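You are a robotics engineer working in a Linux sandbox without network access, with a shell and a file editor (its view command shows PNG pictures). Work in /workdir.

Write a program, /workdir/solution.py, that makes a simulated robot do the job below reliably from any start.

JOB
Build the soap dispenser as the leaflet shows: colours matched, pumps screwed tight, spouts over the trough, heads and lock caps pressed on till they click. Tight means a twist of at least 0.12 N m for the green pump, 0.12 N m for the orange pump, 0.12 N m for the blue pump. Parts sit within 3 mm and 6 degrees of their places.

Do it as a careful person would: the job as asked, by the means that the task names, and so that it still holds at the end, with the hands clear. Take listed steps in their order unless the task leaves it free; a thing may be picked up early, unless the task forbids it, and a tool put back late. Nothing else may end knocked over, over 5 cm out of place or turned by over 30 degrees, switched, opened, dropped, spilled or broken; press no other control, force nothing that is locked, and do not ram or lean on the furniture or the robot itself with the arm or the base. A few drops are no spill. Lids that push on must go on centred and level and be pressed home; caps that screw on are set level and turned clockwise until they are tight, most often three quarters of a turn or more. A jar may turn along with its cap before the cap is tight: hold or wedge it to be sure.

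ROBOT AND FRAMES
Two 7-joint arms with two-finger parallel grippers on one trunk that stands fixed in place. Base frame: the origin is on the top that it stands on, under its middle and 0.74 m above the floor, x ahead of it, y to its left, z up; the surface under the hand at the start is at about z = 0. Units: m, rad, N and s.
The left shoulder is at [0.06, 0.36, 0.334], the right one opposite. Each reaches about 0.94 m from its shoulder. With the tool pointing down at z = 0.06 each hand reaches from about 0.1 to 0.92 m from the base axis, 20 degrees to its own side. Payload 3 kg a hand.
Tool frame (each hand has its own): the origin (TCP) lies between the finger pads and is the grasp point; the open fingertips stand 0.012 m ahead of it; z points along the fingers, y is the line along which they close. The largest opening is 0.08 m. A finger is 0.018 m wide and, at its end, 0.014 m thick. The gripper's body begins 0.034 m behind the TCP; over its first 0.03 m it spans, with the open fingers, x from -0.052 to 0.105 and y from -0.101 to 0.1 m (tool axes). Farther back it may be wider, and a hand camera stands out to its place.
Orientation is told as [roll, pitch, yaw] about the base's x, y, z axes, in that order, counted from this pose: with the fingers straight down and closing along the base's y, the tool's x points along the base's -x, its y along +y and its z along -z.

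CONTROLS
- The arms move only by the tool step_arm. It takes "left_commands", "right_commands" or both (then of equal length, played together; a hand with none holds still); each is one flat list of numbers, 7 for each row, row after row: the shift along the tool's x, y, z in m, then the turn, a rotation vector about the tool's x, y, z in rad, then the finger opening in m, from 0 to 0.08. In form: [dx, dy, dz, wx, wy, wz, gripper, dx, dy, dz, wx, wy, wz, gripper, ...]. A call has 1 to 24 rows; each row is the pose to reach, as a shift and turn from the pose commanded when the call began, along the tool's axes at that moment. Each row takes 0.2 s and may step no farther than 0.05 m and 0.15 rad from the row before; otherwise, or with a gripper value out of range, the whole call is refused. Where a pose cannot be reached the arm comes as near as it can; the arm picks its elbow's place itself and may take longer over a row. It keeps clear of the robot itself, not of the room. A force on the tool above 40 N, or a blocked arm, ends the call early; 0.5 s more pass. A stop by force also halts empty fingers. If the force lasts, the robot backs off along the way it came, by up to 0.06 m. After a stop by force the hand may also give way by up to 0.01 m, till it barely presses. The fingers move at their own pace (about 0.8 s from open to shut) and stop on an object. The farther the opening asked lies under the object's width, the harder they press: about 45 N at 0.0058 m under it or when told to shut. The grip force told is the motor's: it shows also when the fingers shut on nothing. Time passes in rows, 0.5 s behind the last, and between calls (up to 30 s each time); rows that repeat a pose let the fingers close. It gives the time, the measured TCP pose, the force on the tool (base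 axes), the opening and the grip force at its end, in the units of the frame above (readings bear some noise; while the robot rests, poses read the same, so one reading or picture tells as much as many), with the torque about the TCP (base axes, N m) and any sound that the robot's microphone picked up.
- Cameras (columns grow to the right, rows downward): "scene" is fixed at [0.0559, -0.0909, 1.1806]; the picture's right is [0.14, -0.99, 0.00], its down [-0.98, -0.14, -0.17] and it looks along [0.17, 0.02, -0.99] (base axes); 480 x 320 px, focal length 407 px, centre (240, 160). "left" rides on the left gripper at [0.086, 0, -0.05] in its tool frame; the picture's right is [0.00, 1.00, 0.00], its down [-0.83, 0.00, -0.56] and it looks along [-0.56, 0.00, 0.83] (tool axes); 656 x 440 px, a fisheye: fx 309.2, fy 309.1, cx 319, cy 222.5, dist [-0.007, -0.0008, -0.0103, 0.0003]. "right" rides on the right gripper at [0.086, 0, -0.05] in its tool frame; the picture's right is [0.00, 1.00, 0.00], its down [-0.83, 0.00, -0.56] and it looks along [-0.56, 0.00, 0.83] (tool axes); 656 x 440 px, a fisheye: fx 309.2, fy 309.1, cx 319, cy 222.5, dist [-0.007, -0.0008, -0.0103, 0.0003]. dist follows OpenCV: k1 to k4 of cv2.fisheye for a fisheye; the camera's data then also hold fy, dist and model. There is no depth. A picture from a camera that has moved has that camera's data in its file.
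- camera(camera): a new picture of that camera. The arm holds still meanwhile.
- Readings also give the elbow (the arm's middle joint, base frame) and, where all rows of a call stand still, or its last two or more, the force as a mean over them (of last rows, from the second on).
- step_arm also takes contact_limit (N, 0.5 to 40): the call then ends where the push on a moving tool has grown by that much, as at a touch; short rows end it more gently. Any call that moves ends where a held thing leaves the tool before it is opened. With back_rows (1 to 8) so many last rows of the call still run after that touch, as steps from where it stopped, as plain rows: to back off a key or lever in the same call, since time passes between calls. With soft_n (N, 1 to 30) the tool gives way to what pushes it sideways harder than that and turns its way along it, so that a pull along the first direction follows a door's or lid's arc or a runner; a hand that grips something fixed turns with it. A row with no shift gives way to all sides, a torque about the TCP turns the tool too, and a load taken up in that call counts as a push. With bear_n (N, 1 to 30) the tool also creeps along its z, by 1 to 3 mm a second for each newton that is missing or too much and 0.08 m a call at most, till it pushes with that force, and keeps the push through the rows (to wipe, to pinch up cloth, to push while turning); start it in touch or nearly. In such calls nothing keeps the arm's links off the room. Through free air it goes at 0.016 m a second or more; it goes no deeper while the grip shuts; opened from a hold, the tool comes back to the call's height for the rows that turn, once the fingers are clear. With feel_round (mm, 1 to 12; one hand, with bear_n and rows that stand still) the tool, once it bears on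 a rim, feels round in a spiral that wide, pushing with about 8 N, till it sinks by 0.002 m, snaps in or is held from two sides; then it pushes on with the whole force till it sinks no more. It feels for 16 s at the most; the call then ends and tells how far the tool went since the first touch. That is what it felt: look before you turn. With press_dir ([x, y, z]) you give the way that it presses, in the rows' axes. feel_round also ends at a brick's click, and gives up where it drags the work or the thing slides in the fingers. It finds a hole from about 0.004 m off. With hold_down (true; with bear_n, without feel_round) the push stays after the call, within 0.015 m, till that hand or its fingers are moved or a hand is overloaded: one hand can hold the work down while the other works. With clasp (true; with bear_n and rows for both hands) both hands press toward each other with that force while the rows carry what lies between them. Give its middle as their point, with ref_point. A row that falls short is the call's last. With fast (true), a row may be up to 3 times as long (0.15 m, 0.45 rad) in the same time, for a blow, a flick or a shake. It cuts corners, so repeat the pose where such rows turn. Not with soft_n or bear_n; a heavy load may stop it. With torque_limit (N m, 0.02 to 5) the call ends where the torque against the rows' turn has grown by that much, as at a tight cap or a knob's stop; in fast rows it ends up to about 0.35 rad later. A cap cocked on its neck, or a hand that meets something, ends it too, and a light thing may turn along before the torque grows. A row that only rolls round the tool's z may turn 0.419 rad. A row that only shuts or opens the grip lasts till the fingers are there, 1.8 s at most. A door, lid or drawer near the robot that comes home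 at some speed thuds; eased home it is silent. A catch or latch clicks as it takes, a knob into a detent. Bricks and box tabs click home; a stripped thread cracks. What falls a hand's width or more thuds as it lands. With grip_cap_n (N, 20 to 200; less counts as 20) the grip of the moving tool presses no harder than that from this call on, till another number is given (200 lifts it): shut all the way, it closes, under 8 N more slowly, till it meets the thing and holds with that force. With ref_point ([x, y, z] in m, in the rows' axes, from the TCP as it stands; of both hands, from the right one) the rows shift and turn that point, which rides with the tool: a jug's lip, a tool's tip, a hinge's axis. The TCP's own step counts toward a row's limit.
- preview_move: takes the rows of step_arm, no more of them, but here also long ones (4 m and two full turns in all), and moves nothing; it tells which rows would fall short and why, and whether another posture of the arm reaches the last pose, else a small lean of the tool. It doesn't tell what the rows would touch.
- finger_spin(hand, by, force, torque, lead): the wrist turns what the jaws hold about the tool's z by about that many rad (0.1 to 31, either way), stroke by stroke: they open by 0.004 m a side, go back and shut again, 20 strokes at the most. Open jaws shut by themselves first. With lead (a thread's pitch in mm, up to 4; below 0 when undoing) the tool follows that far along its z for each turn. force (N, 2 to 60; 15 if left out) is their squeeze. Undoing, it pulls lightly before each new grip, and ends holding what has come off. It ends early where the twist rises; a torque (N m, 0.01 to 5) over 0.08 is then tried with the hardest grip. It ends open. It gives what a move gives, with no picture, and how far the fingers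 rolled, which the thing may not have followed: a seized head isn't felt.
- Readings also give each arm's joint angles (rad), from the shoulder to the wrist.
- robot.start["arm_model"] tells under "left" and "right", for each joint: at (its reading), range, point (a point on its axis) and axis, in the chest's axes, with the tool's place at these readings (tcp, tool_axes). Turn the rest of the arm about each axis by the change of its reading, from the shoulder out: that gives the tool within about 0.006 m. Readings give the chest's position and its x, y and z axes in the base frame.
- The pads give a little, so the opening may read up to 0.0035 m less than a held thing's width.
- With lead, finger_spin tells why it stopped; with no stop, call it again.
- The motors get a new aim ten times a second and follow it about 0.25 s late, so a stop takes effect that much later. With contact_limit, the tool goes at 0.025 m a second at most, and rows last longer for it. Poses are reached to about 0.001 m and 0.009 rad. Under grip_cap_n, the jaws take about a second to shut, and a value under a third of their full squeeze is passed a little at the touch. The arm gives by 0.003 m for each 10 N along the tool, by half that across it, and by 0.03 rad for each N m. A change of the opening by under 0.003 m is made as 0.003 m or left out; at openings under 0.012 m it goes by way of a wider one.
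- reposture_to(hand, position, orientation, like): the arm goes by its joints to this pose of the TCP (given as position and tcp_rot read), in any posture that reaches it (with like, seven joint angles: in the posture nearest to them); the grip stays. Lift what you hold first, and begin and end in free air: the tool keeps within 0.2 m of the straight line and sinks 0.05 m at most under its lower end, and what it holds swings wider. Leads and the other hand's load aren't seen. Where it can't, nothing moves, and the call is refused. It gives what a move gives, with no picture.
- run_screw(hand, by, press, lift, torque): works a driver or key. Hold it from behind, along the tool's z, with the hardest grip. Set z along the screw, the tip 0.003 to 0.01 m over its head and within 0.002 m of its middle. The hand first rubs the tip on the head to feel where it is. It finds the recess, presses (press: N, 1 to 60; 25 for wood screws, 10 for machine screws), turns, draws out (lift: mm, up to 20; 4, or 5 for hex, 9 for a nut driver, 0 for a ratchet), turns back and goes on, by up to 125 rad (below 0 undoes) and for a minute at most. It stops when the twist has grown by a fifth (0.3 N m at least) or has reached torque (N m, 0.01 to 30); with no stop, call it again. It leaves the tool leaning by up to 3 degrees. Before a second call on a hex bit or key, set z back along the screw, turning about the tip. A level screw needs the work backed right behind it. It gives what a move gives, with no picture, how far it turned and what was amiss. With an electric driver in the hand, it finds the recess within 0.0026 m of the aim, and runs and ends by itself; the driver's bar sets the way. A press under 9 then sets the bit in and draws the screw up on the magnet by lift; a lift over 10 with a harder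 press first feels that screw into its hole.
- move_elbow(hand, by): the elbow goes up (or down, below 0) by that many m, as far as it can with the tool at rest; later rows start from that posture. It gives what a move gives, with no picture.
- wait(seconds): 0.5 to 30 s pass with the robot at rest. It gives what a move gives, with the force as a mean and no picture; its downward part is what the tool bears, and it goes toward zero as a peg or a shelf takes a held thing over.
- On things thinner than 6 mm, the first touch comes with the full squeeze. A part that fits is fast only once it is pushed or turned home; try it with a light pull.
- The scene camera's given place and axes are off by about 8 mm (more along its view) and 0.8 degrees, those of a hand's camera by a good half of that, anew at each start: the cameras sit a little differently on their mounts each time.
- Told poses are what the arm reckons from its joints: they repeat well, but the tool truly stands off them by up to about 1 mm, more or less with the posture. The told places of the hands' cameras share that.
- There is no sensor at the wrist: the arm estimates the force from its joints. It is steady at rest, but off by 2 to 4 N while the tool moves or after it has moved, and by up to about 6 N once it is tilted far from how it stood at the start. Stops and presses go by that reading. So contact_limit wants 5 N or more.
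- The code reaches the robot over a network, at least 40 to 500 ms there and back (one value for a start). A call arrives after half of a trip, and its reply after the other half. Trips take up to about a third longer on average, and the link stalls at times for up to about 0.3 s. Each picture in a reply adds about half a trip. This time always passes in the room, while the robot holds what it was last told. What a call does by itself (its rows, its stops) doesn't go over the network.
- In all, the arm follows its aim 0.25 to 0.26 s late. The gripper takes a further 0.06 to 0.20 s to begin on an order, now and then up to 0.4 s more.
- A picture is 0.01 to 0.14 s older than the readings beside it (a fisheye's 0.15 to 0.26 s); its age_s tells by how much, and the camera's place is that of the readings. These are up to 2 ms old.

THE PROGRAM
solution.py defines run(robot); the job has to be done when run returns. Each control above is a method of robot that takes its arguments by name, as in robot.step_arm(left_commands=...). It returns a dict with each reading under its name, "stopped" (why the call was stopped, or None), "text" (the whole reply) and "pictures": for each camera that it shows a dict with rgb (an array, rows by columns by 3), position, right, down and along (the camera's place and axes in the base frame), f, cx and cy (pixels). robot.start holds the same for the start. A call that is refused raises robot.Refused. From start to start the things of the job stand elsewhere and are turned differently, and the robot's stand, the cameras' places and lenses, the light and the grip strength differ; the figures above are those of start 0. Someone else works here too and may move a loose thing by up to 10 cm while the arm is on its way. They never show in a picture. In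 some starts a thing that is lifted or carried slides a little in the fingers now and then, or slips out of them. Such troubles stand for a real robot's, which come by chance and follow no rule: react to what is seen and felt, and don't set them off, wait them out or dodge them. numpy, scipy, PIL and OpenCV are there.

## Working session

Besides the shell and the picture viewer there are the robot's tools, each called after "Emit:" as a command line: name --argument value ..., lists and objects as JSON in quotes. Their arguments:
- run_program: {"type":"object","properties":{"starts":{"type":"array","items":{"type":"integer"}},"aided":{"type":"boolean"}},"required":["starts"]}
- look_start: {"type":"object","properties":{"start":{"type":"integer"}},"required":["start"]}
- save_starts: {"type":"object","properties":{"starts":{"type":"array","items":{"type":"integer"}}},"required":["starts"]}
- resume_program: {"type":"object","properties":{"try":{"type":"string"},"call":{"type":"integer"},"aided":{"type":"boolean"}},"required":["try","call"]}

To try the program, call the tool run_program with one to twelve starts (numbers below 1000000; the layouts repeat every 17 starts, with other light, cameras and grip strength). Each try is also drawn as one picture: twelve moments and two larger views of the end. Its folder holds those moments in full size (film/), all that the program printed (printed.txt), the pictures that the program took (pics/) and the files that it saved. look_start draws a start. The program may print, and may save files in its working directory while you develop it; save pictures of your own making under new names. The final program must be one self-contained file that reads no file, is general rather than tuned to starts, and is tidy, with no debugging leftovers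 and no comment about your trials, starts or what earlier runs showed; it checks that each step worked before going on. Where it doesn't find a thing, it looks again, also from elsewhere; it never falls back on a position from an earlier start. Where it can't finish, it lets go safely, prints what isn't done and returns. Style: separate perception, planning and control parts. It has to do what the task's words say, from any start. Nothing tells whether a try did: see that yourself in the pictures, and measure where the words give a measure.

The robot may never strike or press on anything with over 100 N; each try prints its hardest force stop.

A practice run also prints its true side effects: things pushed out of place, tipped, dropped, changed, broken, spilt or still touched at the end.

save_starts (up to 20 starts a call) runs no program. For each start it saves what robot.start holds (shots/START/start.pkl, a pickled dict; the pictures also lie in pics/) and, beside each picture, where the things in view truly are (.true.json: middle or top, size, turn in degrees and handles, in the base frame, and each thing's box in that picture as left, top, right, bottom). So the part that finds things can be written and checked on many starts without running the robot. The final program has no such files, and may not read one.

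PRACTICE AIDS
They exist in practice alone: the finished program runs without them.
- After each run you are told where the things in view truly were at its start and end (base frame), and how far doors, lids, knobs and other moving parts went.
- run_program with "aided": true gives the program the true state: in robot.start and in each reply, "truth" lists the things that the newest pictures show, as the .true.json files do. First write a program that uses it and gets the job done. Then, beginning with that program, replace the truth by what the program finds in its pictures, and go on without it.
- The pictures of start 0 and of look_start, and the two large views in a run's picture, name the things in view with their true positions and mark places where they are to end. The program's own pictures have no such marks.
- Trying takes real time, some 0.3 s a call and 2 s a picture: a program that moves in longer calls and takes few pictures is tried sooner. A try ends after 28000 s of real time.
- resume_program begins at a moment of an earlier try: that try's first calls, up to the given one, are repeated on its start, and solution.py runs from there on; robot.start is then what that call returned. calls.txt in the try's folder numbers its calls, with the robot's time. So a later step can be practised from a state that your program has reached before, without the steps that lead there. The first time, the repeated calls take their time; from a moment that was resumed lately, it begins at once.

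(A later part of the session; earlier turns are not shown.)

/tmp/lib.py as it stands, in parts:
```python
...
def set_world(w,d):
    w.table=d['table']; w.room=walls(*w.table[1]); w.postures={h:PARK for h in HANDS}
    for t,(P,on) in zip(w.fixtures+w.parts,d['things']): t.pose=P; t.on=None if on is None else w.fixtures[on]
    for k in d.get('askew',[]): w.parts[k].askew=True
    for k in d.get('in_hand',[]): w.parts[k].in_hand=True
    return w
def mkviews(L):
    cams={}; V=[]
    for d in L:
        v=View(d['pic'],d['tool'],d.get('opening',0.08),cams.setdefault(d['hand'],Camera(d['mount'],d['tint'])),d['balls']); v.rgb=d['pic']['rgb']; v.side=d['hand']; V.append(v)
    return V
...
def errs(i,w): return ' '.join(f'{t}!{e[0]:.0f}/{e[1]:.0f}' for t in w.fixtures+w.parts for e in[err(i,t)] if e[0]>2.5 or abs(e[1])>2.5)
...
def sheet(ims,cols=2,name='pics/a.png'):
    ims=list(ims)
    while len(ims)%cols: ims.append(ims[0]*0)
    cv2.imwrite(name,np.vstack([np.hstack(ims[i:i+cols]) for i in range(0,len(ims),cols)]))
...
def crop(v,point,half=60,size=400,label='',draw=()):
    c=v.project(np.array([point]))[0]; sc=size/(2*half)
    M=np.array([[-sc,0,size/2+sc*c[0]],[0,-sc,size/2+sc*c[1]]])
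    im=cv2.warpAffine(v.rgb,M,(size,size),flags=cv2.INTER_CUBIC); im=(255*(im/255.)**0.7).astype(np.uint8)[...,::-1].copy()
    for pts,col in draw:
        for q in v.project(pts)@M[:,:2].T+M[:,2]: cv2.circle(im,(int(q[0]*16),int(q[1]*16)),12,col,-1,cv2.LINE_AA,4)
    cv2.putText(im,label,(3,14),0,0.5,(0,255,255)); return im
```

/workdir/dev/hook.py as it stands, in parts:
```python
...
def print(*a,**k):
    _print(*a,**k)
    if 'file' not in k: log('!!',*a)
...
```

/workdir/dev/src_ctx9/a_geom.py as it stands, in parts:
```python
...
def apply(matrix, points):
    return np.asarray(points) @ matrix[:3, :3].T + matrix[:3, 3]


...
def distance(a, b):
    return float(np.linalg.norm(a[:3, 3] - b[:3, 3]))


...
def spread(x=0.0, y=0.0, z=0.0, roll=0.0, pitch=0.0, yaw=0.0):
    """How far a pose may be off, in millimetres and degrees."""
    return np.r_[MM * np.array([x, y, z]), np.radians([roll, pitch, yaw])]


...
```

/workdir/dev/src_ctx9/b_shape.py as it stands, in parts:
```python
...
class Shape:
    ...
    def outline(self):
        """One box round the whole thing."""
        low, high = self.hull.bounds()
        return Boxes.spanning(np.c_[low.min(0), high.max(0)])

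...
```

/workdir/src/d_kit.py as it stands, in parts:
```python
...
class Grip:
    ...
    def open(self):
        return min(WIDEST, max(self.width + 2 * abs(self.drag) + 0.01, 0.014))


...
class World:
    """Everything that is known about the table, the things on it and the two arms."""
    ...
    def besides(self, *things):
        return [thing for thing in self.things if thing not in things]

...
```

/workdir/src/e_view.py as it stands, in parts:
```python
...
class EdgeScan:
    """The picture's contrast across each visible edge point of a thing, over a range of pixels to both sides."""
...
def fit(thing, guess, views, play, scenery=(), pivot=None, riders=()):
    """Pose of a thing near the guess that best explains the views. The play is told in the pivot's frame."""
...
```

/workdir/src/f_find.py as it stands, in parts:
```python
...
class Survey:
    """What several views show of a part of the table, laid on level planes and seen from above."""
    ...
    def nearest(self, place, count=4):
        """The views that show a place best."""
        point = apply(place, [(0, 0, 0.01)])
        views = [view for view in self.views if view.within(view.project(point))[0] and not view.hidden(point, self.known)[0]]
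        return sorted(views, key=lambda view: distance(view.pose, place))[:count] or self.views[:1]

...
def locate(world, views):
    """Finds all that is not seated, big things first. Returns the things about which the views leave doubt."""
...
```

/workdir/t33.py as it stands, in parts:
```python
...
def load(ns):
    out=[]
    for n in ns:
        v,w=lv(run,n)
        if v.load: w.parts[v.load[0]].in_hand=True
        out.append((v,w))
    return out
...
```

```bash
cd /workdir && cat src/h_control.py src/i_scout.py
```

```text
# ======================================================================================
# Control: one hand's moves, grip and camera
# ======================================================================================

SWING = np.array([0.9] * 6 + [2.0])     # longest move of each joint in one call
TOUCH = 8                               # force that counts as a touch


class Trouble(Exception):
    """A step did not go as planned."""


class Blocked(Trouble):
    """The hand does not get to where it was meant to go."""


def floats(values):
    return [float(value) for value in np.ravel(values)]


class Hand:
    """Drives one arm and keeps its latest readings."""

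    def __init__(self, robot, world, name):
        self.robot, self.world, self.name = robot, world, name
        self.arm = ARMS[name]
        self.camera = None
        self.load = None
        self.way_out = []       # poses that lead from the place of work into free air
        self.clicked = False
        self._read(robot.start)
        self.aim = self.pose
        self.opening = min(WIDEST, self.width)

    def _read(self, reply):
        def reading(key):
            return reply[f"{self.name}_{key}"]

        self.pose = pose(reading("position"), Rotation.from_euler("xyz", reading("tcp_rot")).as_rotvec()) @ TOOL_DOWN
        self.force, self.torque = np.array(reading("contact_force")), np.array(reading("torque"))
        self.width = reading("gripper_width")
        self.world.postures[self.name] = self.arm.from_readings(np.array(reading("joint angles")))
        self.stopped = reply.get("stopped") or "out of reach" * ("out of reach" in reply.get("text", ""))
        self.clicked |= any(sound in (reply.get("heard") or "") for sound in ("snap", "click"))
        if self.stopped:
            self.aim = self.pose
        if self.load:
            self._mind_load()

    def _mind_load(self):
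        part = self.load.part
        part.pose = self.pose @ self.load.held
        if "left the tool" in self.stopped or not self.spans(self.load.grip.width):
            part.pose = raised(part.pose, -part.hull.bounds()[0][:, 2].min())
            part.in_hand, part.askew, self.load = False, True, None
            raise Trouble(f"the {part} has slipped out of the fingers")

    @property
    def posture(self):
        return self.world.postures[self.name]

    @property
    def boxes(self):
        return hand_boxes(self.width, self.load.part, self.load.held) if self.load else hand_boxes(self.width)

    def play(self, tools, **options):
        """Runs the tool through the poses, one row each. Tells whether it got to the end."""
        for first in range(0, len(tools), 24):
            steps = [inverse(self.aim) @ tool for tool in tools[first:first + 24]]
            rows = [[*step[:3, 3], *turn_of(step), self.opening] for step in steps]
            reply = self.robot.step_arm(**{f"{self.name}_commands": floats(rows)}, **options)
            self.aim = self.aim @ pose(steps[-1][:3, 3], turn_of(steps[-1]))
            self._read(reply)
            if self.stopped:
                return False
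        return True

    def move(self, *tools, step=0.025, **options):
        return self.play(densely([self.aim, *tools], step, 0.12)[1:], **options)

    def open_to(self, opening):
        if opening != self.opening:
            self.opening = opening
            self.play([self.aim])

    def creep(self, *tools):
        """Moves on till the first touch. Tells whether there was none."""
        return self.move(*tools, step=0.008, contact_limit=TOUCH)

    def steer(self, tool, points):
        """Goes to the pose, and makes up for sticking joints till the points, which ride with the tool, are in line."""
        self.move(tool)
        for _ in range(3):
            if np.linalg.norm((apply(self.pose, points) - apply(tool, points))[:, :2], axis=1).max() < 0.5 * MM:
                break
            self.move(*between(self.aim, tool @ inverse(self.pose) @ self.aim, [0.6]))

    def bear(self, force, **options):
        """Pushes straight down for a second."""
        self.play([self.aim] * 5, bear_n=force, press_dir=floats(-self.aim[2, :3]), **options)
        self.aim = self.pose

    def retreat(self):
        """Goes on along the way out, if it is still on it, and opens empty fingers. Tells whether it got to the end."""
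        free = self.move(*[tool for tool in self.way_out if tool[2, 3] > self.pose[2, 3] + MM])
        self.way_out = []
        if free and not self.load:
            self.open_to(WIDEST)
        return free

    def spans(self, width):
        """Whether the shut fingers have something of that width between them."""
        return max(0.3 * width, width - 6 * MM) < self.width < width + 3 * MM

    def close_on(self, part, grip):
        """Shuts the fingers, which centre and square the part between them. Tells whether they hold it."""
        self.open_to(0)
        if self.spans(grip.width):
            meant = inverse(grip.tool)
            off = (inverse(self.pose) @ part.pose - meant)[:3, 3] * (1, 0, 1)
            self.load = Load(part, grip, shifted(meant, off * (np.linalg.norm(off) < 3 * MM)), part.pose)
            part.in_hand, part.on, part.askew, self.clicked = True, None, False, False
        return part.in_hand

    def let_go(self):
        load, self.load = self.load, None
        load.part.in_hand = False
        self.open_to(load.grip.open)

    def swing(self, posture, split=True):
        """A straight move of the joints. One that is refused is tried in halves, and then as a move of the tool."""
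        tool = self.arm.tool(posture)
        angles = Rotation.from_matrix((tool @ TOOL_DOWN)[:3, :3]).as_euler("xyz")
        try:
            reply = self.robot.reposture_to(hand=self.name, position=floats(tool[:3, 3]), orientation=floats(angles),
                                            like=floats(self.arm.to_readings(posture)))
        except self.robot.Refused:
            if split:
                self.swing((self.posture + posture) / 2, False)
                self.swing(posture, False)
            else:
                self.move(*self.arm.tool(np.linspace(self.posture, posture, 6)[1:]))
        else:
            self.aim = tool
            self._read(reply)
        if self.stopped:
            raise Blocked(f"the {self.name} arm was stopped on its way: {self.stopped}")

    def route(self, posture):
        """A path round everything that is known, and over the clutter if there is one; or None."""
        spaces = (Space(self.world, self.name, self.world.things, above, self.world.postures[OTHER[self.name]]) for above in (CLUTTER, 0))
        return next(filter(None, (space.path(posture, self.boxes) for space in spaces)), None)

    def travel(self, posture):
        self.retreat()
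        path = self.route(posture)
        if not path and self.pose[2, 3] < 0.3 and self.creep(raised(self.aim, 0.05)):
            path = self.route(posture)
        if not path:
            raise Blocked(f"the {self.name} arm finds no free path")
        for goal in path:
            count = math.ceil(np.abs((goal - self.posture) / SWING).max())
            for stop in np.linspace(self.posture, goal, count + 1)[1:]:
                self.swing(stop)

    def look(self):
        self._read(self.robot.wait(seconds=0.5))
        picture = self.robot.camera(camera=self.name)["pictures"][self.name]
        if self.camera is None:
            axes = Rotation.from_matrix(np.c_[picture["right"], picture["down"], picture["along"]])
            self.camera = Camera(inverse(self.pose) @ pose(picture["position"], axes.as_rotvec()), np.zeros(2))
        load = self.load and self.load.part.kind.shape.hull.at(self.load.held)
        return View(picture, self.pose, self.width, self.camera, arm_balls(self.world.postures), load)


class Crew:
    """Both hands. Only one of them is away from its parking posture at a time."""

    def __init__(self, robot, world):
        self.hands = {name: Hand(robot, world, name) for name in HANDS}

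    def __iter__(self):
        return iter(self.hands.values())

    @property
    def loaded(self):
        return next((hand for hand in self if hand.load), None)

    def park(self, names=HANDS):
        for name in names:
            if np.abs(self.hands[name].posture - PARK).max() > 0.05:
                self.hands[name].travel(PARK)

    def bring(self, name, posture):
        self.park([OTHER[name]])
        self.hands[name].travel(posture)
        return self.hands[name]
# ======================================================================================
# The job: getting to know the room and the things
# ======================================================================================

# Grids of points over which the table is searched, one after another: their x, and their y from the stand's.
SWEEPS = (((0.13, 0.42), (-0.39, -0.13, 0.13, 0.39)), ((0.02, 0.28, 0.55), (-0.52, -0.26, 0, 0.26, 0.52)),
          ((0.15, 0.4), (-0.65, -0.2, 0.2, 0.65)))


class Scout:
    """Takes the pictures that tell where the room and the things are."""

    def __init__(self, world, crew):
        self.world, self.crew = world, crew

    def views_from(self, stations):
        views = []
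        for name, posture in stations:
            try:
                views.append(self.crew.bring(name, posture).look())
            except Blocked as trouble:
                print(f"a view is left out: {trouble}")
        return views

    def views_of(self, point, distances, count, hands=None):
        return self.views_from(vantages(self.world, hands or self.crew, point, distances, count))

    def overview(self):
        return self.views_from([(name, posture) for name in HANDS for posture in (PEER, PARK)])

    def learn_room(self):
        """Raises the hands and finds the table, the walls and the leaflet from above."""
        world = self.world
        ahead, left = np.max([hand.pose[:2, 3] for hand in self.crew], 0) + 0.13
        world.room = Boxes.joined([blanket(0.28, beyond=0.42), walls(max(0.75, ahead), max(0.5, left))])
        for hand in self.crew:
            hand.move(raised(hand.aim, 0.1))
        self.crew.park()
        views = self.overview()
        for hand in self.crew:
            hand.camera.table_tint = table_tint([view for view in views if view.camera is hand.camera])
        world.table = Survey(views).table()
        world.leaflet.pose = find_leaflet(world, views)
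        if world.leaflet.pose is not None:
            world.room = walls(*world.table[1])
        return views

    def calibrate(self, views):
        """Learns how each camera truly sits on its hand, from views all round the stand."""
        world = self.world
        for hand in self.crew:
            for _ in range(3):
                matches = survey_of(world, views).matches(world.stand, np.eye(4), 1)
                if matches:
                    place = matches[0][1]
                    around = self.views_of(place[:3, 3] + (0, 0, 0.02), (0.27, 0.35), 8, [hand])
                    trials = [calibrate(world.stand, place @ planar(yaw=twin), around, [world.leaflet])
                              for twin in STAND.twins if around]
                    found, mount = max(trials, key=lambda trial: trial[0].support, default=(Fit(place, 0, 0), None))
                    if found.support > 0.65:
                        hand.camera.mount = mount
                        break
                views = self.overview()
            else:
                print(f"the {hand.name} camera stays as it was told")

    def survey(self):
        """Finds everything anew. Looks closer at what has fallen or is in doubt, and elsewhere for what is missing."""
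        world, views = self.world, [hand.look() for hand in self.crew] + self.overview()
        if world.stand.pose is None:
            world.stand.pose = getattr(survey_of(world, views).find(world.stand), "pose", None)
        middle = np.mean(world.table, 0)[1] if world.stand.pose is None else world.stand.pose[1, 3]
        unsure = [part for part in world.parts if part.askew]
        for tries, (xs, ys) in enumerate(SWEEPS):
            sought = {thing: thing.pose for thing in unsure if thing.pose is not None}
            if not tries or len(sought) < len(unsure):
                views += self.sweep(xs, middle + np.array(ys))
            for thing, place in sought.items():
                thing.askew |= tries > 1 and thing in world.parts
                views += self.views_of(place[:3, 3], (0.22, 0.28, 0.35), 4 if thing.askew else 2)
            doubtful = locate(world, views)
            strayed = [thing for thing, place in sought.items() if thing.askew and distance(thing.pose, place) > 0.05]
            unsure = doubtful + [thing for thing in strayed if thing not in doubtful]
            if not unsure:
                break

    def seek_stand(self, hand):
        """Looks for the stand round its last known place. Tells whether it was found."""
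        views = self.views_of(self.world.stand.pose[:3, 3], (0.3, 0.38), 3, [hand])
        return bool(views) and relocate_stand(self.world, views)

    def sweep(self, xs, ys):
        stations = [station for x in xs for y in ys for station in vantages(self.world, self.crew, (x, y, 0), (0.35,), 1)]
        return self.views_from(sorted(stations, key=lambda station: (station[0], station[1][0])))
```

```bash
cd /workdir && cat src/j_job.py
```

```text
# ======================================================================================
# The job: building the dispenser
# ======================================================================================

ATTEMPTS = 9
GOES_ON = {PUMP: BOTTLE, HEAD: PUMP}
LEAD = 0.0032 / (2 * math.pi)       # of a pump's thread, for each radian
TIGHT = 0.4                         # well over the twist that is asked, since its reading is coarse


def corrected(tools, first):
    """The poses, moved together so that they begin at first."""
    return [first @ inverse(tools[0]) @ tool for tool in tools]


def far_apart(a, b):
    return distance(a, b) > 8 * MM or angle_between(a, b) > 0.15


def screwed(tool, turn):
    return tool @ planar(z=LEAD * turn, yaw=turn)


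class Builder:
    """Carries out the steps of the leaflet and checks each of them."""

    def __init__(self, robot):
        self.robot, self.world = robot, World()
        self.crew = Crew(robot, self.world)
        self.scout = Scout(self.world, self.crew)

    def build(self):
        self.scout.calibrate(self.scout.learn_room())
        self.scout.survey()
        for part in self.world.parts:
            for attempt in range(ATTEMPTS):
                try:
                    if attempt:
                        self.recover(afresh=attempt % 3 == 0)
                    self.install(part)
                    break
                except Trouble as trouble:
                    print(f"{part}: {trouble}")
            else:
                return

    def install(self, part):
        for _ in range(8):
            if not part.seated:
                self.carry(part)
        if not part.seated:
            raise Trouble("it does not get to its seat")
        if not part.done:
            self.screw(part) if part.kind is PUMP else self.tap_home(part)

    def recover(self, afresh):
        """Gets the hands clear and finds out what has changed. To begin afresh, a load is set down first."""
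        for hand in self.crew:
            hand.retreat()
        hand = self.crew.loaded
        if hand and self.scout.seek_stand(hand):
            if not afresh:
                return
            part, grip = hand.load.part, hand.load.grip
            self.set_down()
            part.failed.add((hand.name, grip))
        self.scout.survey()

    def set_down(self):
        for _ in range(3):
            hand = self.crew.loaded
            if hand:
                self.put(placing(self.world, hand.name, hand.load, False))

    def carry(self, part):
        """One carry that brings the part nearer to its seat."""
        world, hand = self.world, self.crew.loaded
        if world.stand.pose is None or part.pose is None:
            raise Trouble("it is nowhere to be seen")
        if hand:
            self.put(placing(world, hand.name, hand.load, hand.load.part is part))
            return
        way = next_transfer(world, part)
        if not way:
            part.failed.clear()
            raise Trouble("no hand can get at it")
        try:
            taken = self.take(way)
        except Blocked:
            way.part.failed.add((way.hand, way.grip))
            raise
        if taken:
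            self.put(way)

    def take(self, way):
        """Picks the part up. Tells whether it did: one that is not quite where it was thought to be needs a new plan."""
        world, part, believed = self.world, way.part, way.part.pose
        hand = self.crew.bring(way.hand, way.take.posture)
        views = [hand.look()]
        if part.on:
            sighted(world, part.on, views)
        if not sighted(world, part, views):
            raise Trouble(f"the {part} is not where it was")
        if far_apart(part.pose, believed):
            return False
        hand.open_to(way.grip.open)
        hand.way_out = [part.pose @ inverse(believed) @ tool for tool in way.take.tools]
        if not hand.creep(*hand.way_out[-1:1:-1]):
            raise Blocked("something is in the way")
        if not examine(world, part, views + [hand.look()]):
            raise Trouble(f"the {part} is not where it was")
        if far_apart(part.pose, believed):
            return False
        tools = hand.way_out = [part.pose @ inverse(believed) @ tool for tool in way.take.tools]
        to_table = fingers(way.grip.open).at(tools[0]).bounds()[0][:, 2].min() < 1.5 * MM
        if not hand.creep(tools[1], raised(tools[0], -2 * MM * to_table)) and distance(hand.pose, tools[0]) > 2.5 * MM:
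            raise Blocked("something is in the way")
        if not hand.close_on(part, way.grip):
            hand.open_to(way.grip.open)
            raise Blocked("the fingers missed it")
        if not hand.retreat():
            hand.let_go()
            hand.way_out, part.askew = tools, True
            raise Blocked(f"the {part} does not come free")
        return True

    def aim(self, hand, way, closely):
        """Looks at the part in the fingers and at its seat. Gives the part's place and the tool's pose for it."""
        world, part, place, view = self.world, way.part, way.leave.place, hand.look()
        hand.load.held = fit_in_hand(world, part, hand.load.held, view).pose
        if way.seats:
            if not (confirm(world, world.stand, [view], 1) if closely else
                    sighted(world, world.stand, [self.look_past_bar(hand) if part.kind is BAR else view])):
                raise Trouble("the stand is not where it was")
            place = world.goal(part, place)
            if closely and part.kind in GOES_ON:
                below = world.part(GOES_ON[part.kind], part.colour)
                confirm(world, below, [view], 0.7)
                place[:2, 3] = below.pose[:2, 3]
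        return place, place @ inverse(hand.load.held)

    def look_past_bar(self, hand):
        """The bar in the hand hides the stand, unless the hand steps aside."""
        space, here = Space(self.world, hand.name, self.world.things), hand.aim
        for side in (0.06, -0.06, 0):
            aside = shifted(here, side * self.world.stand.pose[:3, 1])
            if space.gap(hand.boxes, [aside])[0] > 0.01 and space.course([here, aside], hand.boxes, hand.posture[None]):
                break
        hand.move(aside)
        return hand.look()

    def put(self, way):
        """Brings the part in the hand to its place and lets go of it, unless that needs a new plan."""
        world, part, kind, leave = self.world, way.part, way.part.kind, way.leave
        if not leave:
            raise Trouble(f"there is no room to set the {part} down")
        hand = self.crew.bring(way.hand, leave.posture)
        place, tool = self.aim(hand, way, closely=False)
        if far_apart(raised(tool, leave.short), leave.tools[0]):
            return
        hand.way_out = corrected(leave.tools, raised(tool, leave.short))
        above = min(kind.entry, 0.021) + 0.004 if way.seats else leave.short + 0.008
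        if not hand.creep(*hand.way_out[-1:0:-1], raised(tool, above)):
            above = hand.pose[2, 3] - tool[2, 3] + 0.004
            if above > kind.entry + 0.016 or not hand.move(raised(tool, above)):
                raise Trouble("something is in the way")
        place, tool = self.aim(hand, way, closely=True)
        low, high = kind.shape.outline.bounds()
        hand.steer(raised(tool, above), apply(hand.load.held, [(low[0, 0], 0, 0), (high[0, 0], 0, 0)]))
        hand.move(raised(hand.aim, (leave.short or -0.005) - above), step=0.004, contact_limit=TOUCH)
        if way.seats:
            self.seat(hand, leave.short)
        hand.way_out = corrected(leave.tools, hand.aim)
        hand.let_go()
        part.pose, part.on = place, world.stand if way.seats else None
        part.failed.clear()
        self.check(hand, part)

    def seat(self, hand, short):
        """Feels the part into its seat if it has touched down on a rim, and presses it home if it clicks in."""
        part = hand.load.part

        def height():
            return part.pose[2, 3] - part.seat[2, 3] - part.kind.proud - short

        rim = min(part.kind.entry - part.kind.proud - short, 0.012)
        for _ in range(3):
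            before = height()
            if before < min(0.003, rim / 3):
                break
            hand.bear(10, feel_round=4)
            if height() > before - 1.5 * MM:
                break
        if height() > 0.6 * rim:
            raise Trouble("it does not go into its seat")
        if short and height() < -MM:
            hand.move(raised(hand.aim, -height()))
        if part.kind in (CAP, HEAD):
            for force in (15, 22, 30, 30):
                if not hand.clicked:
                    hand.bear(force)
            part.fast = hand.clicked

    def check(self, hand, part):
        """Leaves a part that was just let go, and on the way makes sure that it has stayed where it was put."""
        hand.move(*hand.way_out[1:3])
        view = hand.look()
        hand.retreat()
        if not (part.fast or fit_in_seat(self.world, part, view) if part.seated else sighted(self.world, part, [view])):
            part.on, part.askew = None, True
            raise Trouble(f"the {part} did not stay as it was put")

    def work_on(self, part, height, opening, sweeps):
        """Brings a hand over a seated part. Gives the hand, the tool's pose for its work, and its sweep."""
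        world, believed = self.world, self.world.stand.pose
        plan = stance(world, part, height, opening, sweeps)
        if not plan:
            raise Trouble("no hand can get at it")
        hand = self.crew.bring(plan.hand, plan.posture)
        view = hand.look()
        if not sighted(world, world.stand, [view]) or far_apart(world.stand.pose, believed):
            raise Trouble("the stand is not where it was")
        found = fit_in_seat(world, part, view)
        if not found:
            part.on, part.askew = None, True
            raise Trouble("it is not on its seat")
        tool = world.stand.pose @ inverse(believed) @ plan.tools[0]
        tool[:2, 3] = found.pose[:2, 3]
        hand.open_to(opening)
        hand.way_out = corrected(plan.tools, tool)
        return hand, tool, plan.sweep

    def tap_home(self, part):
        """Presses a cap or a head home with the shut fingertips, harder than a push with a set force can."""
        top = part.kind.shape.outline.bounds()[1][0, 2]
        hand, tool, _ = self.work_on(part, top + FINGER_AHEAD, 0, [0])
        hand.clicked = False
        hand.creep(raised(tool, -0.003))
        for depth in (0.007, 0.01, 0.013):
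            if not hand.clicked:
                hand.move(raised(hand.pose, -depth), step=0.002)
        part.fast = hand.clicked or hand.pose[2, 3] < tool[2, 3] + part.kind.proud / 2
        hand.retreat()
        if not part.fast:
            raise Trouble("it does not click home")

    def screw(self, pump):
        """Turns the pump clockwise, stroke by stroke, till the twist is high and stays so."""
        opening = 0.042
        hand, tool, sweep = self.work_on(pump, 0.019, opening, [0.9, 0.6, 0.35])
        start, turned, slack, tight = screwed(tool, -sweep), 0.0, [], False
        hand.move(raised(start, 0.04))
        try:
            while not tight:
                if turned > 25:
                    raise Trouble("it turns without getting tight")
                if not (hand.move(start) if turned else hand.creep(start)):
                    raise Trouble("something is in the way")
                hand.open_to(0)
                if not hand.spans(pump.kind.grips[0].width):
                    raise Trouble("the fingers missed it")
                tight = self.stroke(hand, 2 * sweep, slack)
                turned += angle_between(start, hand.pose)
                hand.open_to(opening)
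        finally:
            hand.open_to(opening)
            hand.way_out = [raised(hand.aim, 0.06)]
        hand.retreat()
        found = turned < 3 * math.pi and fit_in_seat(self.world, pump, hand.look())
        if found and found.pose[2, 3] > pump.seat[2, 3] + pump.kind.proud / 2:
            raise Trouble("it binds before it is down")
        pump.fast = True

    @staticmethod
    def stroke(hand, turn, slack):
        """Turns what the hand grips; where it resists, in small steps. Tells whether it is tight.

        The readings of the twist that were taken without a load are gathered in slack.
        """
        start, twists = hand.aim, []
        slack.append(hand.torque[2])
        if hand.move(screwed(start, turn), torque_limit=0.2):
            slack.append(hand.torque[2])
        while len(twists) < 7 and angle_between(start, hand.aim) < turn - 0.05:
            hand.play([screwed(hand.aim, 0.07)] * 2)
            twists.append(hand.torque[2] - np.mean(slack))
            if max(sum(twists[-count:]) / math.sqrt(count) for count in (1, 2, 3)) > TIGHT:
                return True
        return False

    def finish(self):
        """Leaves nothing in the hands, takes them out of the way and tells what is not done."""
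        for step in (self.set_down, self.crew.park):
            try:
                step()
            except (Trouble, self.robot.Refused) as trouble:
                print(trouble)
        missing = [str(part) for part in self.world.parts if not part.done]
        print("not done: " + ", ".join(missing) if missing else "the dispenser is built")


def run(robot):
    builder = Builder(robot)
    try:
        builder.build()
    except (Trouble, robot.Refused) as trouble:
        print(trouble)
    builder.finish()
```

```bash
cd /workdir && for s in 52 56; do echo "== $s"; tail -5 runs/037_start$s/printed.txt; grep -v '^     fit' runs/037_start$s/log.txt | cut -c1-260 | tail -12; tail -3 runs/037_start$s/calls.txt | cut -c1-200; done; cat lib.py | head -90
```

```text
== 52
   REFUSED left from [-0.993, -1.52, 1.023, -2.883, 1.03, 1.487, 2.298] to [-1.219, -1.501, 1.256, -2.972, 1.249, 1.587, 2.797] other [0.0, -0.55, -0.0, -1.75, 0.0, 1.2, 0.79] it found no way there; nothing moved
   REFUSED left from [-1.077, -1.45, 1.121, -2.932, 1.11, 1.592, 2.576] to [-1.219, -1.501, 1.256, -2.972, 1.249, 1.587, 2.797] other [0.0, -0.55, -0.0, -1.75, 0.0, 1.2, 0.79] it found no way there; nothing moved
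   REFUSED left from [-1.096, -1.215, 1.147, -2.993, 1.098, 1.863, 2.895] to [-1.431, -1.59, 1.277, -2.97, 1.284, 1.503, 3.374] other [0.0, -0.55, -0.0, -1.75, 0.0, 1.2, 0.79] it found no way there; nothing moved
   REFUSED left from [-1.096, -1.215, 1.147, -2.993, 1.098, 1.863, 2.895] to [-1.263, -1.402, 1.212, -2.982, 1.191, 1.683, 3.135] other [0.0, -0.55, -0.0, -1.75, 0.0, 1.2, 0.79] it found no way there; nothing moved
   REFUSED left from [-1.194, -1.248, 1.148, -2.993, 1.105, 1.831, 3.195] to [-1.431, -1.59, 1.277, -2.97, 1.284, 1.503, 3.374] other [0.0, -0.55, -0.0, -1.75, 0.0, 1.2, 0.79] it found no way there; nothing moved
cal 8 0.77 [0.2 -5.3 6.5|-0.2 -0.1 -0.8]
cal 8 0.82 [-0.7 4.5 -0.7|0.1 -0.7 -0.4]
locate 1 14 doubt ['orange bottle', 'green pump', 'orange pump'] moved ['leaflet[479.4 319.2 2.5|49.6 -44.5 -75.4]']
locate 2 20 doubt ['orange bottle', 'blue bottle', 'lock cap'] moved []
   fallen orange bottle [67.2 618.5 85.6|134.4 117.6 1.8] 0.93/352 askew=True T[0.5, -1.4, -16.5] yaw-0.4 tilt0/178
208 379.6 s reposture_to
209 380.7 s wait
210 380.9 s camera
== 56
cal 8 0.81 [3.2 1.7 -2.9|-0.2 0.0 -0.6]
cal 8 0.78 [4.1 -5.1 0.5|-0.1 -0.3 1.3]
locate 1 14 doubt ['green bottle', 'orange bottle', 'blue bottle', 'green pump', 'orange pump', 'blue pump', 'green pump head', 'orange pump head', 'blue pump head', 'lock cap'] moved []
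locate 2 34 doubt ['orange bottle', 'lock cap', 'lock cap'] moved []
254 436.8 s reposture_to
255 438.2 s wait
256 438.6 s camera
import glob,pickle,time,sys,warnings
import numpy as np
for _f in sorted(glob.glob('/workdir/src/*.py')): exec(compile(open(_f).read(),_f,'exec'))
DEBUG=False
np.set_printoptions(precision=4,suppress=True,linewidth=170)
BASEBALLS=np.array([(0.06,y,z,0.08) for y in(-.36,.36) for z in(0.05,0.14,0.22,0.3)])
def told(p):
    T=np.eye(4); T[:3,:3]=Rotation.from_matrix(np.c_[p['right'],p['down'],p['along']]).as_matrix(); T[:3,3]=p['position']; return T
def oldview(run,n,mount=None,opening=0.08):
    d=pickle.load(open(f'{run}/{n}.pkl','rb')); p=d['pic']; tool=np.eye(4); tool[:3,3],tool[:3,:3]=d['pose']
    M=np.eye(4); M[:3,:3]=np.c_[(0,1,0),(-0.8267,0,-0.5627),(-0.5627,0,0.8267)]; M[:3,:3]=Rotation.from_matrix(M[:3,:3]).as_matrix(); M[:3,3]=(0.086,0,-0.05)
    v=View(p,told(p)@inverse(M),opening,Camera(M,None) if mount is None else mount,BASEBALLS); v.rgb=p['rgb']
    if v.camera.table_tint is None: v.camera.table_tint=mode_tint(v)
    v.x=0; v.name=n; v.truth=d.get('truth'); return v
def show(T): return f'{(T[:3,3]*1000).round(2)} yaw {np.degrees(yaw_of(T)):.2f} tilt {np.degrees(tilt_of(T)):.2f}'
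def overlay(items,size=(480,360),cols=4,name='pics/a.png',pad=12,whole=False):
    """items: (view,[(kind,pose)...],scenery,label)"""
    ims=[]
    for v,things,scen,label in items:
        uvs=[v.project(EdgeScan(k,P,v,scen,2).points) for k,P in things]; uv=np.vstack(uvs+[np.zeros((0,2))])
        if not len(uv) or whole: lo,hi=np.array([0,0.]),np.array([656,440.])
        else: lo,hi=uv.min(0)-pad,uv.max(0)+pad
        sc=min(size[0]/(hi-lo)[0],size[1]/(hi-lo)[1]); c=(lo+hi)/2
        M=np.array([[-sc,0,size[0]/2+sc*c[0]],[0,-sc,size[1]/2+sc*c[1]]])
        im=cv2.warpAffine(v.rgb,M,size,flags=cv2.INTER_CUBIC); im=(255*(im/255.)**0.7).astype(np.uint8)
        for u,col in zip(uvs,itertools.cycle([(255,0,60),(255,255,0),(0,255,255)])):
            for q in u@M[:,:2].T+M[:,2]: cv2.circle(im,(int(q[0]*16),int(q[1]*16)),12,col,-1,cv2.LINE_AA,4)
        cv2.putText(im,label,(3,14),0,0.5,(255,255,0)); ims.append(im)
    cols=min(cols,len(ims))
    while len(ims)%cols: ims.append(ims[0]*0)
    cv2.imwrite(name,np.vstack([np.hstack(ims[i:i+cols]) for i in range(0,len(ims),cols)])[...,::-1])

def mode_tint(v):
    t=v.raw_tint[20:-20:3,100:-100:3].reshape(-1,2); c=np.median(t,0)
    for r in(0.1,0.06,0.04,0.03,0.03): c=t[np.linalg.norm(t-c,axis=1)<r].mean(0)
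    return c

def views_of(f,told=False):
    cams={}; V=[]
    for d in pickle.load(open(f,'rb')):
        cam=cams.setdefault(d['hand'],Camera(d['told'] if told else d['mount'],d['tint']))
        v=View(d['pic'],d['tool'],0.08,cam,d['balls']); v.rgb=d['pic']['rgb']; v.side=d['hand']; V.append(v)
    return V

def survey_views(run):
    cams={}; out={}
    for f in ('mid','cal_left','cal_right','high'):
        out[f]=[]
        for d in pickle.load(open(f'{run}/{f}.pkl','rb')):
            cam=cams.setdefault(d['hand'],Camera(d['mount'],d['tint']))
            if f.startswith('cal'): cam.mount=d['mount']
            v=View(d['pic'],d['tool'],0.08,cam,d['balls']); v.rgb=d['pic']['rgb']; v.side=d['hand']; out[f].append(v)
    return out
def srun(i): return sorted(glob.glob(f'runs/02[0-2]_start{i}/mid.pkl'))[-1][:-8]
def set_world(w,d):
    w.table=d['table']; w.room=walls(*w.table[1]); w.postures={h:PARK for h in HANDS}
    for t,(P,on) in zip(w.fixtures+w.parts,d['things']): t.pose=P; t.on=None if on is None else w.fixtures[on]
    for k in d.get('askew',[]): w.parts[k].askew=True
    for k in d.get('in_hand',[]): w.parts[k].in_hand=True
    return w
def mkviews(L):
    cams={}; V=[]
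    for d in L:
        v=View(d['pic'],d['tool'],d.get('opening',0.08),cams.setdefault(d['hand'],Camera(d['mount'],d['tint'])),d['balls']); v.rgb=d['pic']['rgb']; v.side=d['hand']; V.append(v)
    return V
def wdict(w): return dict(table=w.table,things=[(t.pose,None if t.on is None else w.fixtures.index(t.on)) for t in w.fixtures+w.parts])
Ls=pickle.load(open('/workdir/layouts.pkl','rb'))
def err(i,t):
    o=[]
    if t.pose is None: return (999,0)
    for k,c,P in Ls[i%17]:
        if k==t.kind.name and c==t.colour:
            D=inverse(P)@t.pose; o.append((np.linalg.norm(D[:3,3])*1000,0 if t.kind.turns==ROUND else np.degrees(wrap(yaw_of(D),2*math.pi/t.kind.turns))))
    return min(o) if o else (-1,0)
def errs(i,w): return ' '.join(f'{t}!{e[0]:.0f}/{e[1]:.0f}' for t in w.fixtures+w.parts for e in[err(i,t)] if e[0]>2.5 or abs(e[1])>2.5)
def found(i): return set_world(World(),pickle.load(open(f'/workdir/found{i}.pkl','rb')))
BGR={'green':(60,160,60),'orange':(0,130,255),'blue':(220,100,30),'wood':(120,170,200),'grey':(110,110,110)}
def topmap(w,label='',extra=(),sc=480,x=(-0.1,0.85),y=(-0.7,0.85)):
    im=np.full((int((x[1]-x[0])*sc),int((y[1]-y[0])*sc),3),255,np.uint8)
    def px(P): return np.c_[(y[1]-P[:,1])*sc,(x[1]-P[:,0])*sc]
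    def draw(B,col,fill=True):
        for c in B.corners():
            h=cv2.convexHull((px(c)*16).astype(np.int32))
            cv2.fillConvexPoly(im,h,col,cv2.LINE_AA,4) if fill else cv2.polylines(im,[h],True,col,1,cv2.LINE_AA,4)
    draw(w.room,(220,220,220)); draw(ROBOT_FITTINGS,(200,200,200))
    for s in(-1,1): cv2.circle(im,tuple(px(np.array([[0.06,0.36*s]]))[0].astype(int)),int(0.07*sc),(150,150,150),1)
    for t in w.things: draw(t.hull,BGR[t.tint] if t.kind not in(BAR,TROUGH,CAP) else (200,0,200),t.kind is not LEAFLET and t.kind is not STAND)
    for B,col in extra: draw(B,col,False)
    cv2.putText(im,label,(3,16),0,0.6,(0,0,0)); return im
def sheet(ims,cols=2,name='pics/a.png'):
```

```bash
cd /workdir && cat > t71.py <<'E'
# supports of all things in the first survey of some tries
from lib import *
import lib
for run in sys.argv[1:]:
    run,_,n=run.partition(':')
    d=pickle.load(open(f'runs/{run}/locate{n or 1}.pkl','rb')); w=set_world(World(),d['before']); V=mkviews(d['views'])
    got={}; fa=lib.find_again
    def spy(world,survey,thing):
        f=fa(world,survey,thing); got[thing]=f; return f
    lib.find_again=spy; t0=time.time(); doubt=locate(w,V); lib.find_again=fa
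    i=int(run.split('start')[1])
    print(run,len(V),f'{time.time()-t0:.0f}s',' '.join(f"{t.kind.name.split()[-1][:4]}{'?'*(t in doubt)}{f.support if f else -1:.2f}" for t,f in got.items()),'|',errs(i,w),flush=True)
E
python t71.py 037_start5{1,2,3,4,5,6,7,8,9} 037_start6{0,1,2}
```

```text
037_start51 14 44s stan0.63 bar0.76 bott0.63 bott?0.40 bott0.64 pump0.62 pump0.61 pump0.52 trou0.74 rack0.71 hold0.76 boar0.82 plat1.00 plat1.00 plat1.00 head0.61 head0.67 head0.52 cap0.74 cap0.62 | stand!88/3 lock cap!247/0 blue pump head!4/-4
037_start52 14 49s stan0.71 bar0.69 bott0.57 bott?0.34 bott0.49 pump?0.41 pump?0.44 pump0.47 trou0.53 rack0.53 hold0.67 boar0.65 plat1.00 plat1.00 plat1.00 head0.83 head0.57 head0.69 cap0.70 cap0.61 | orange bottle!5/5 lock cap!345/0 green pump!3/0
037_start53 14 55s stan0.77 bar0.92 bott0.61 bott0.52 bott0.63 pump0.72 pump0.71 pump0.64 trou0.84 rack0.79 hold0.77 boar0.82 plat1.00 plat1.00 plat1.00 head0.67 head0.54 head0.78 cap0.76 cap0.78 | blue bottle!1/3 lock cap!210/0
037_start54 14 53s stan0.70 bar0.73 bott0.61 bott?0.42 bott0.51 pump0.68 pump0.65 pump0.70 trou0.68 rack0.77 hold0.69 boar0.78 plat1.00 plat1.00 plat1.00 head0.74 head0.55 head0.74 cap0.67 cap0.60 | lock cap!377/0
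037_start55 14 60s stan0.70 bar0.66 bott0.48 bott0.48 bott?0.39 pump0.60 pump0.67 pump0.50 trou0.74 rack0.71 hold0.62 boar0.66 plat1.00 plat1.00 plat1.00 head0.73 head0.57 head0.62 cap0.66 cap?0.49 | green bottle!1/3 blue bottle!0/-3 lock cap!319/0
037_start56 14 56s stan0.53 bar0.50 bott?0.42 bott?0.28 bott?0.43 pump?0.40 pump?0.36 pump?0.44 trou0.49 rack0.53 hold0.71 boar0.49 plat1.00 plat1.00 plat1.00 head?0.36 head?0.41 head?0.33 cap0.61 cap?0.54 | green name plate!3/-0 orange bottle!1/-3 lock cap!383/0 green pump!5/0 blue pump!5/0 green pump head!4/-3 orange pump head!4/-1 blue pump head!3/1
037_start57 14 38s stan0.86 bar0.89 bott0.55 bott0.46 bott0.56 pump0.60 pump0.67 pump0.58 trou0.90 rack0.81 hold0.72 boar0.92 plat1.00 plat1.00 plat1.00 head0.74 head0.63 head0.63 cap0.81 cap0.74 | 
037_start58 14 38s stan0.81 bar0.92 bott0.65 bott0.58 bott0.69 pump0.75 pump0.74 pump0.77 trou0.87 rack0.84 hold0.70 boar0.83 plat1.00 plat1.00 plat1.00 head0.70 head0.79 head0.82 cap0.86 cap0.80 | lock cap!69/0
037_start59 14 39s stan0.70 bar0.70 bott0.60 bott0.51 bott0.58 pump0.54 pump0.56 pump0.52 trou0.81 rack0.69 hold0.67 boar0.63 plat1.00 plat1.00 plat1.00 head0.70 head0.68 head0.56 cap0.69 cap0.64 | orange bottle!1/-4 lock cap!456/0
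037_start60 14 53s stan0.72 bar0.74 bott0.67 bott0.45 bott0.68 pump0.60 pump?0.44 pump?0.40 trou0.89 rack0.64 hold0.66 boar0.69 plat1.00 plat1.00 plat1.00 head0.61 head0.66 head0.70 cap0.73 cap0.66 | lock cap!312/0
037_start61 14 51s stan0.80 bar0.76 bott0.69 bott0.57 bott0.66 pump0.69 pump0.58 pump0.64 trou0.82 rack0.74 hold0.89 boar0.69 plat1.00 plat1.00 plat1.00 head0.74 head0.70 head0.74 cap0.77 cap0.65 | lock cap!146/0
Still running in the background as job /tmp/bash_jobs.1000/991bf510b55f (pid 11630).
```

```bash
cd /workdir && tail -2 /tmp/bash_jobs.1000/991bf510b55f/stdout | cut -c1-330; cat t61.py; cat t27.py
```

```text
037_start61 14 51s stan0.80 bar0.76 bott0.69 bott0.57 bott0.66 pump0.69 pump0.58 pump0.64 trou0.82 rack0.74 hold0.89 boar0.69 plat1.00 plat1.00 plat1.00 head0.74 head0.70 head0.74 cap0.77 cap0.65 | lock cap!146/0
037_start62 14 41s stan0.81 bar0.85 bott0.62 bott0.46 bott0.62 pump0.66 pump0.65 pump0.60 trou0.81 rack0.84 hold0.73 boar0.85 plat1.00 plat1.00 plat1.00 head0.73 head0.57 head0.65 cap0.77 cap0.69 | lock cap!68/0 orange pump head!3/-1
from lib import *
d=pickle.load(open('runs/033_start47/locate9.pkl','rb')); w=set_world(World(),d['after']); V=mkviews(d['views'])
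p=w.parts[2]; print(show(p.pose))
V=sorted(V,key=lambda v:distance(v.pose,p.pose))[:2]
im=topmap(w,sc=1500,x=(0.2,0.56),y=(0.0,0.42))
ims=[crop(v,p.pose[:3,3],90,540) for v in V]
cv2.imwrite('pics/a.png',np.hstack([cv2.resize(im,(630,540))]+ims))
from lib import *
run=sys.argv[1]; ims=[]
for a in sys.argv[2:]:
    n,k=a.split(':')[:2]; half=int(a.split(':')[2]) if a.count(':')>1 else 70
    v,w=lv(run,int(n)); 
    p=w.parts[int(k.strip('g'))]; P=w.goal(p) if k.endswith('g') else p.pose
    ims.append(crop(v,apply(P,p.kind.shape.outline.poses[0,:3,3]),half,400,a,[(EdgeScan(p,P,v,w.besides(p),2).points,(255,0,255))]))
sheet(ims,4)
```

```bash
cd /workdir && cat > t72.py <<'E'
from lib import *
d=pickle.load(open('runs/037_start56/locate1.pkl','rb')); w=set_world(World(),d['after']); V=mkviews(d['views'])
S=Survey(V[:1]); S.views=V
ims=[]
for k in (5,10,13):
    p=w.parts[k]; S.known=w.besides(p)
    for v in S.nearest(p.pose):
        ims.append(crop(v,apply(p.pose,p.kind.shape.outline.poses[0,:3,3]),60,330,f'{v.side} {distance(v.pose,p.pose):.2f} {fit(p,p.pose,[v],spread(.01,.01,.01),S.known).support:.2f}',[(EdgeScan(p,p.pose,v,S.known,2).points,(255,0,255))]))
sheet(ims,4)
E
python t72.py
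```

```text
(no output)
```

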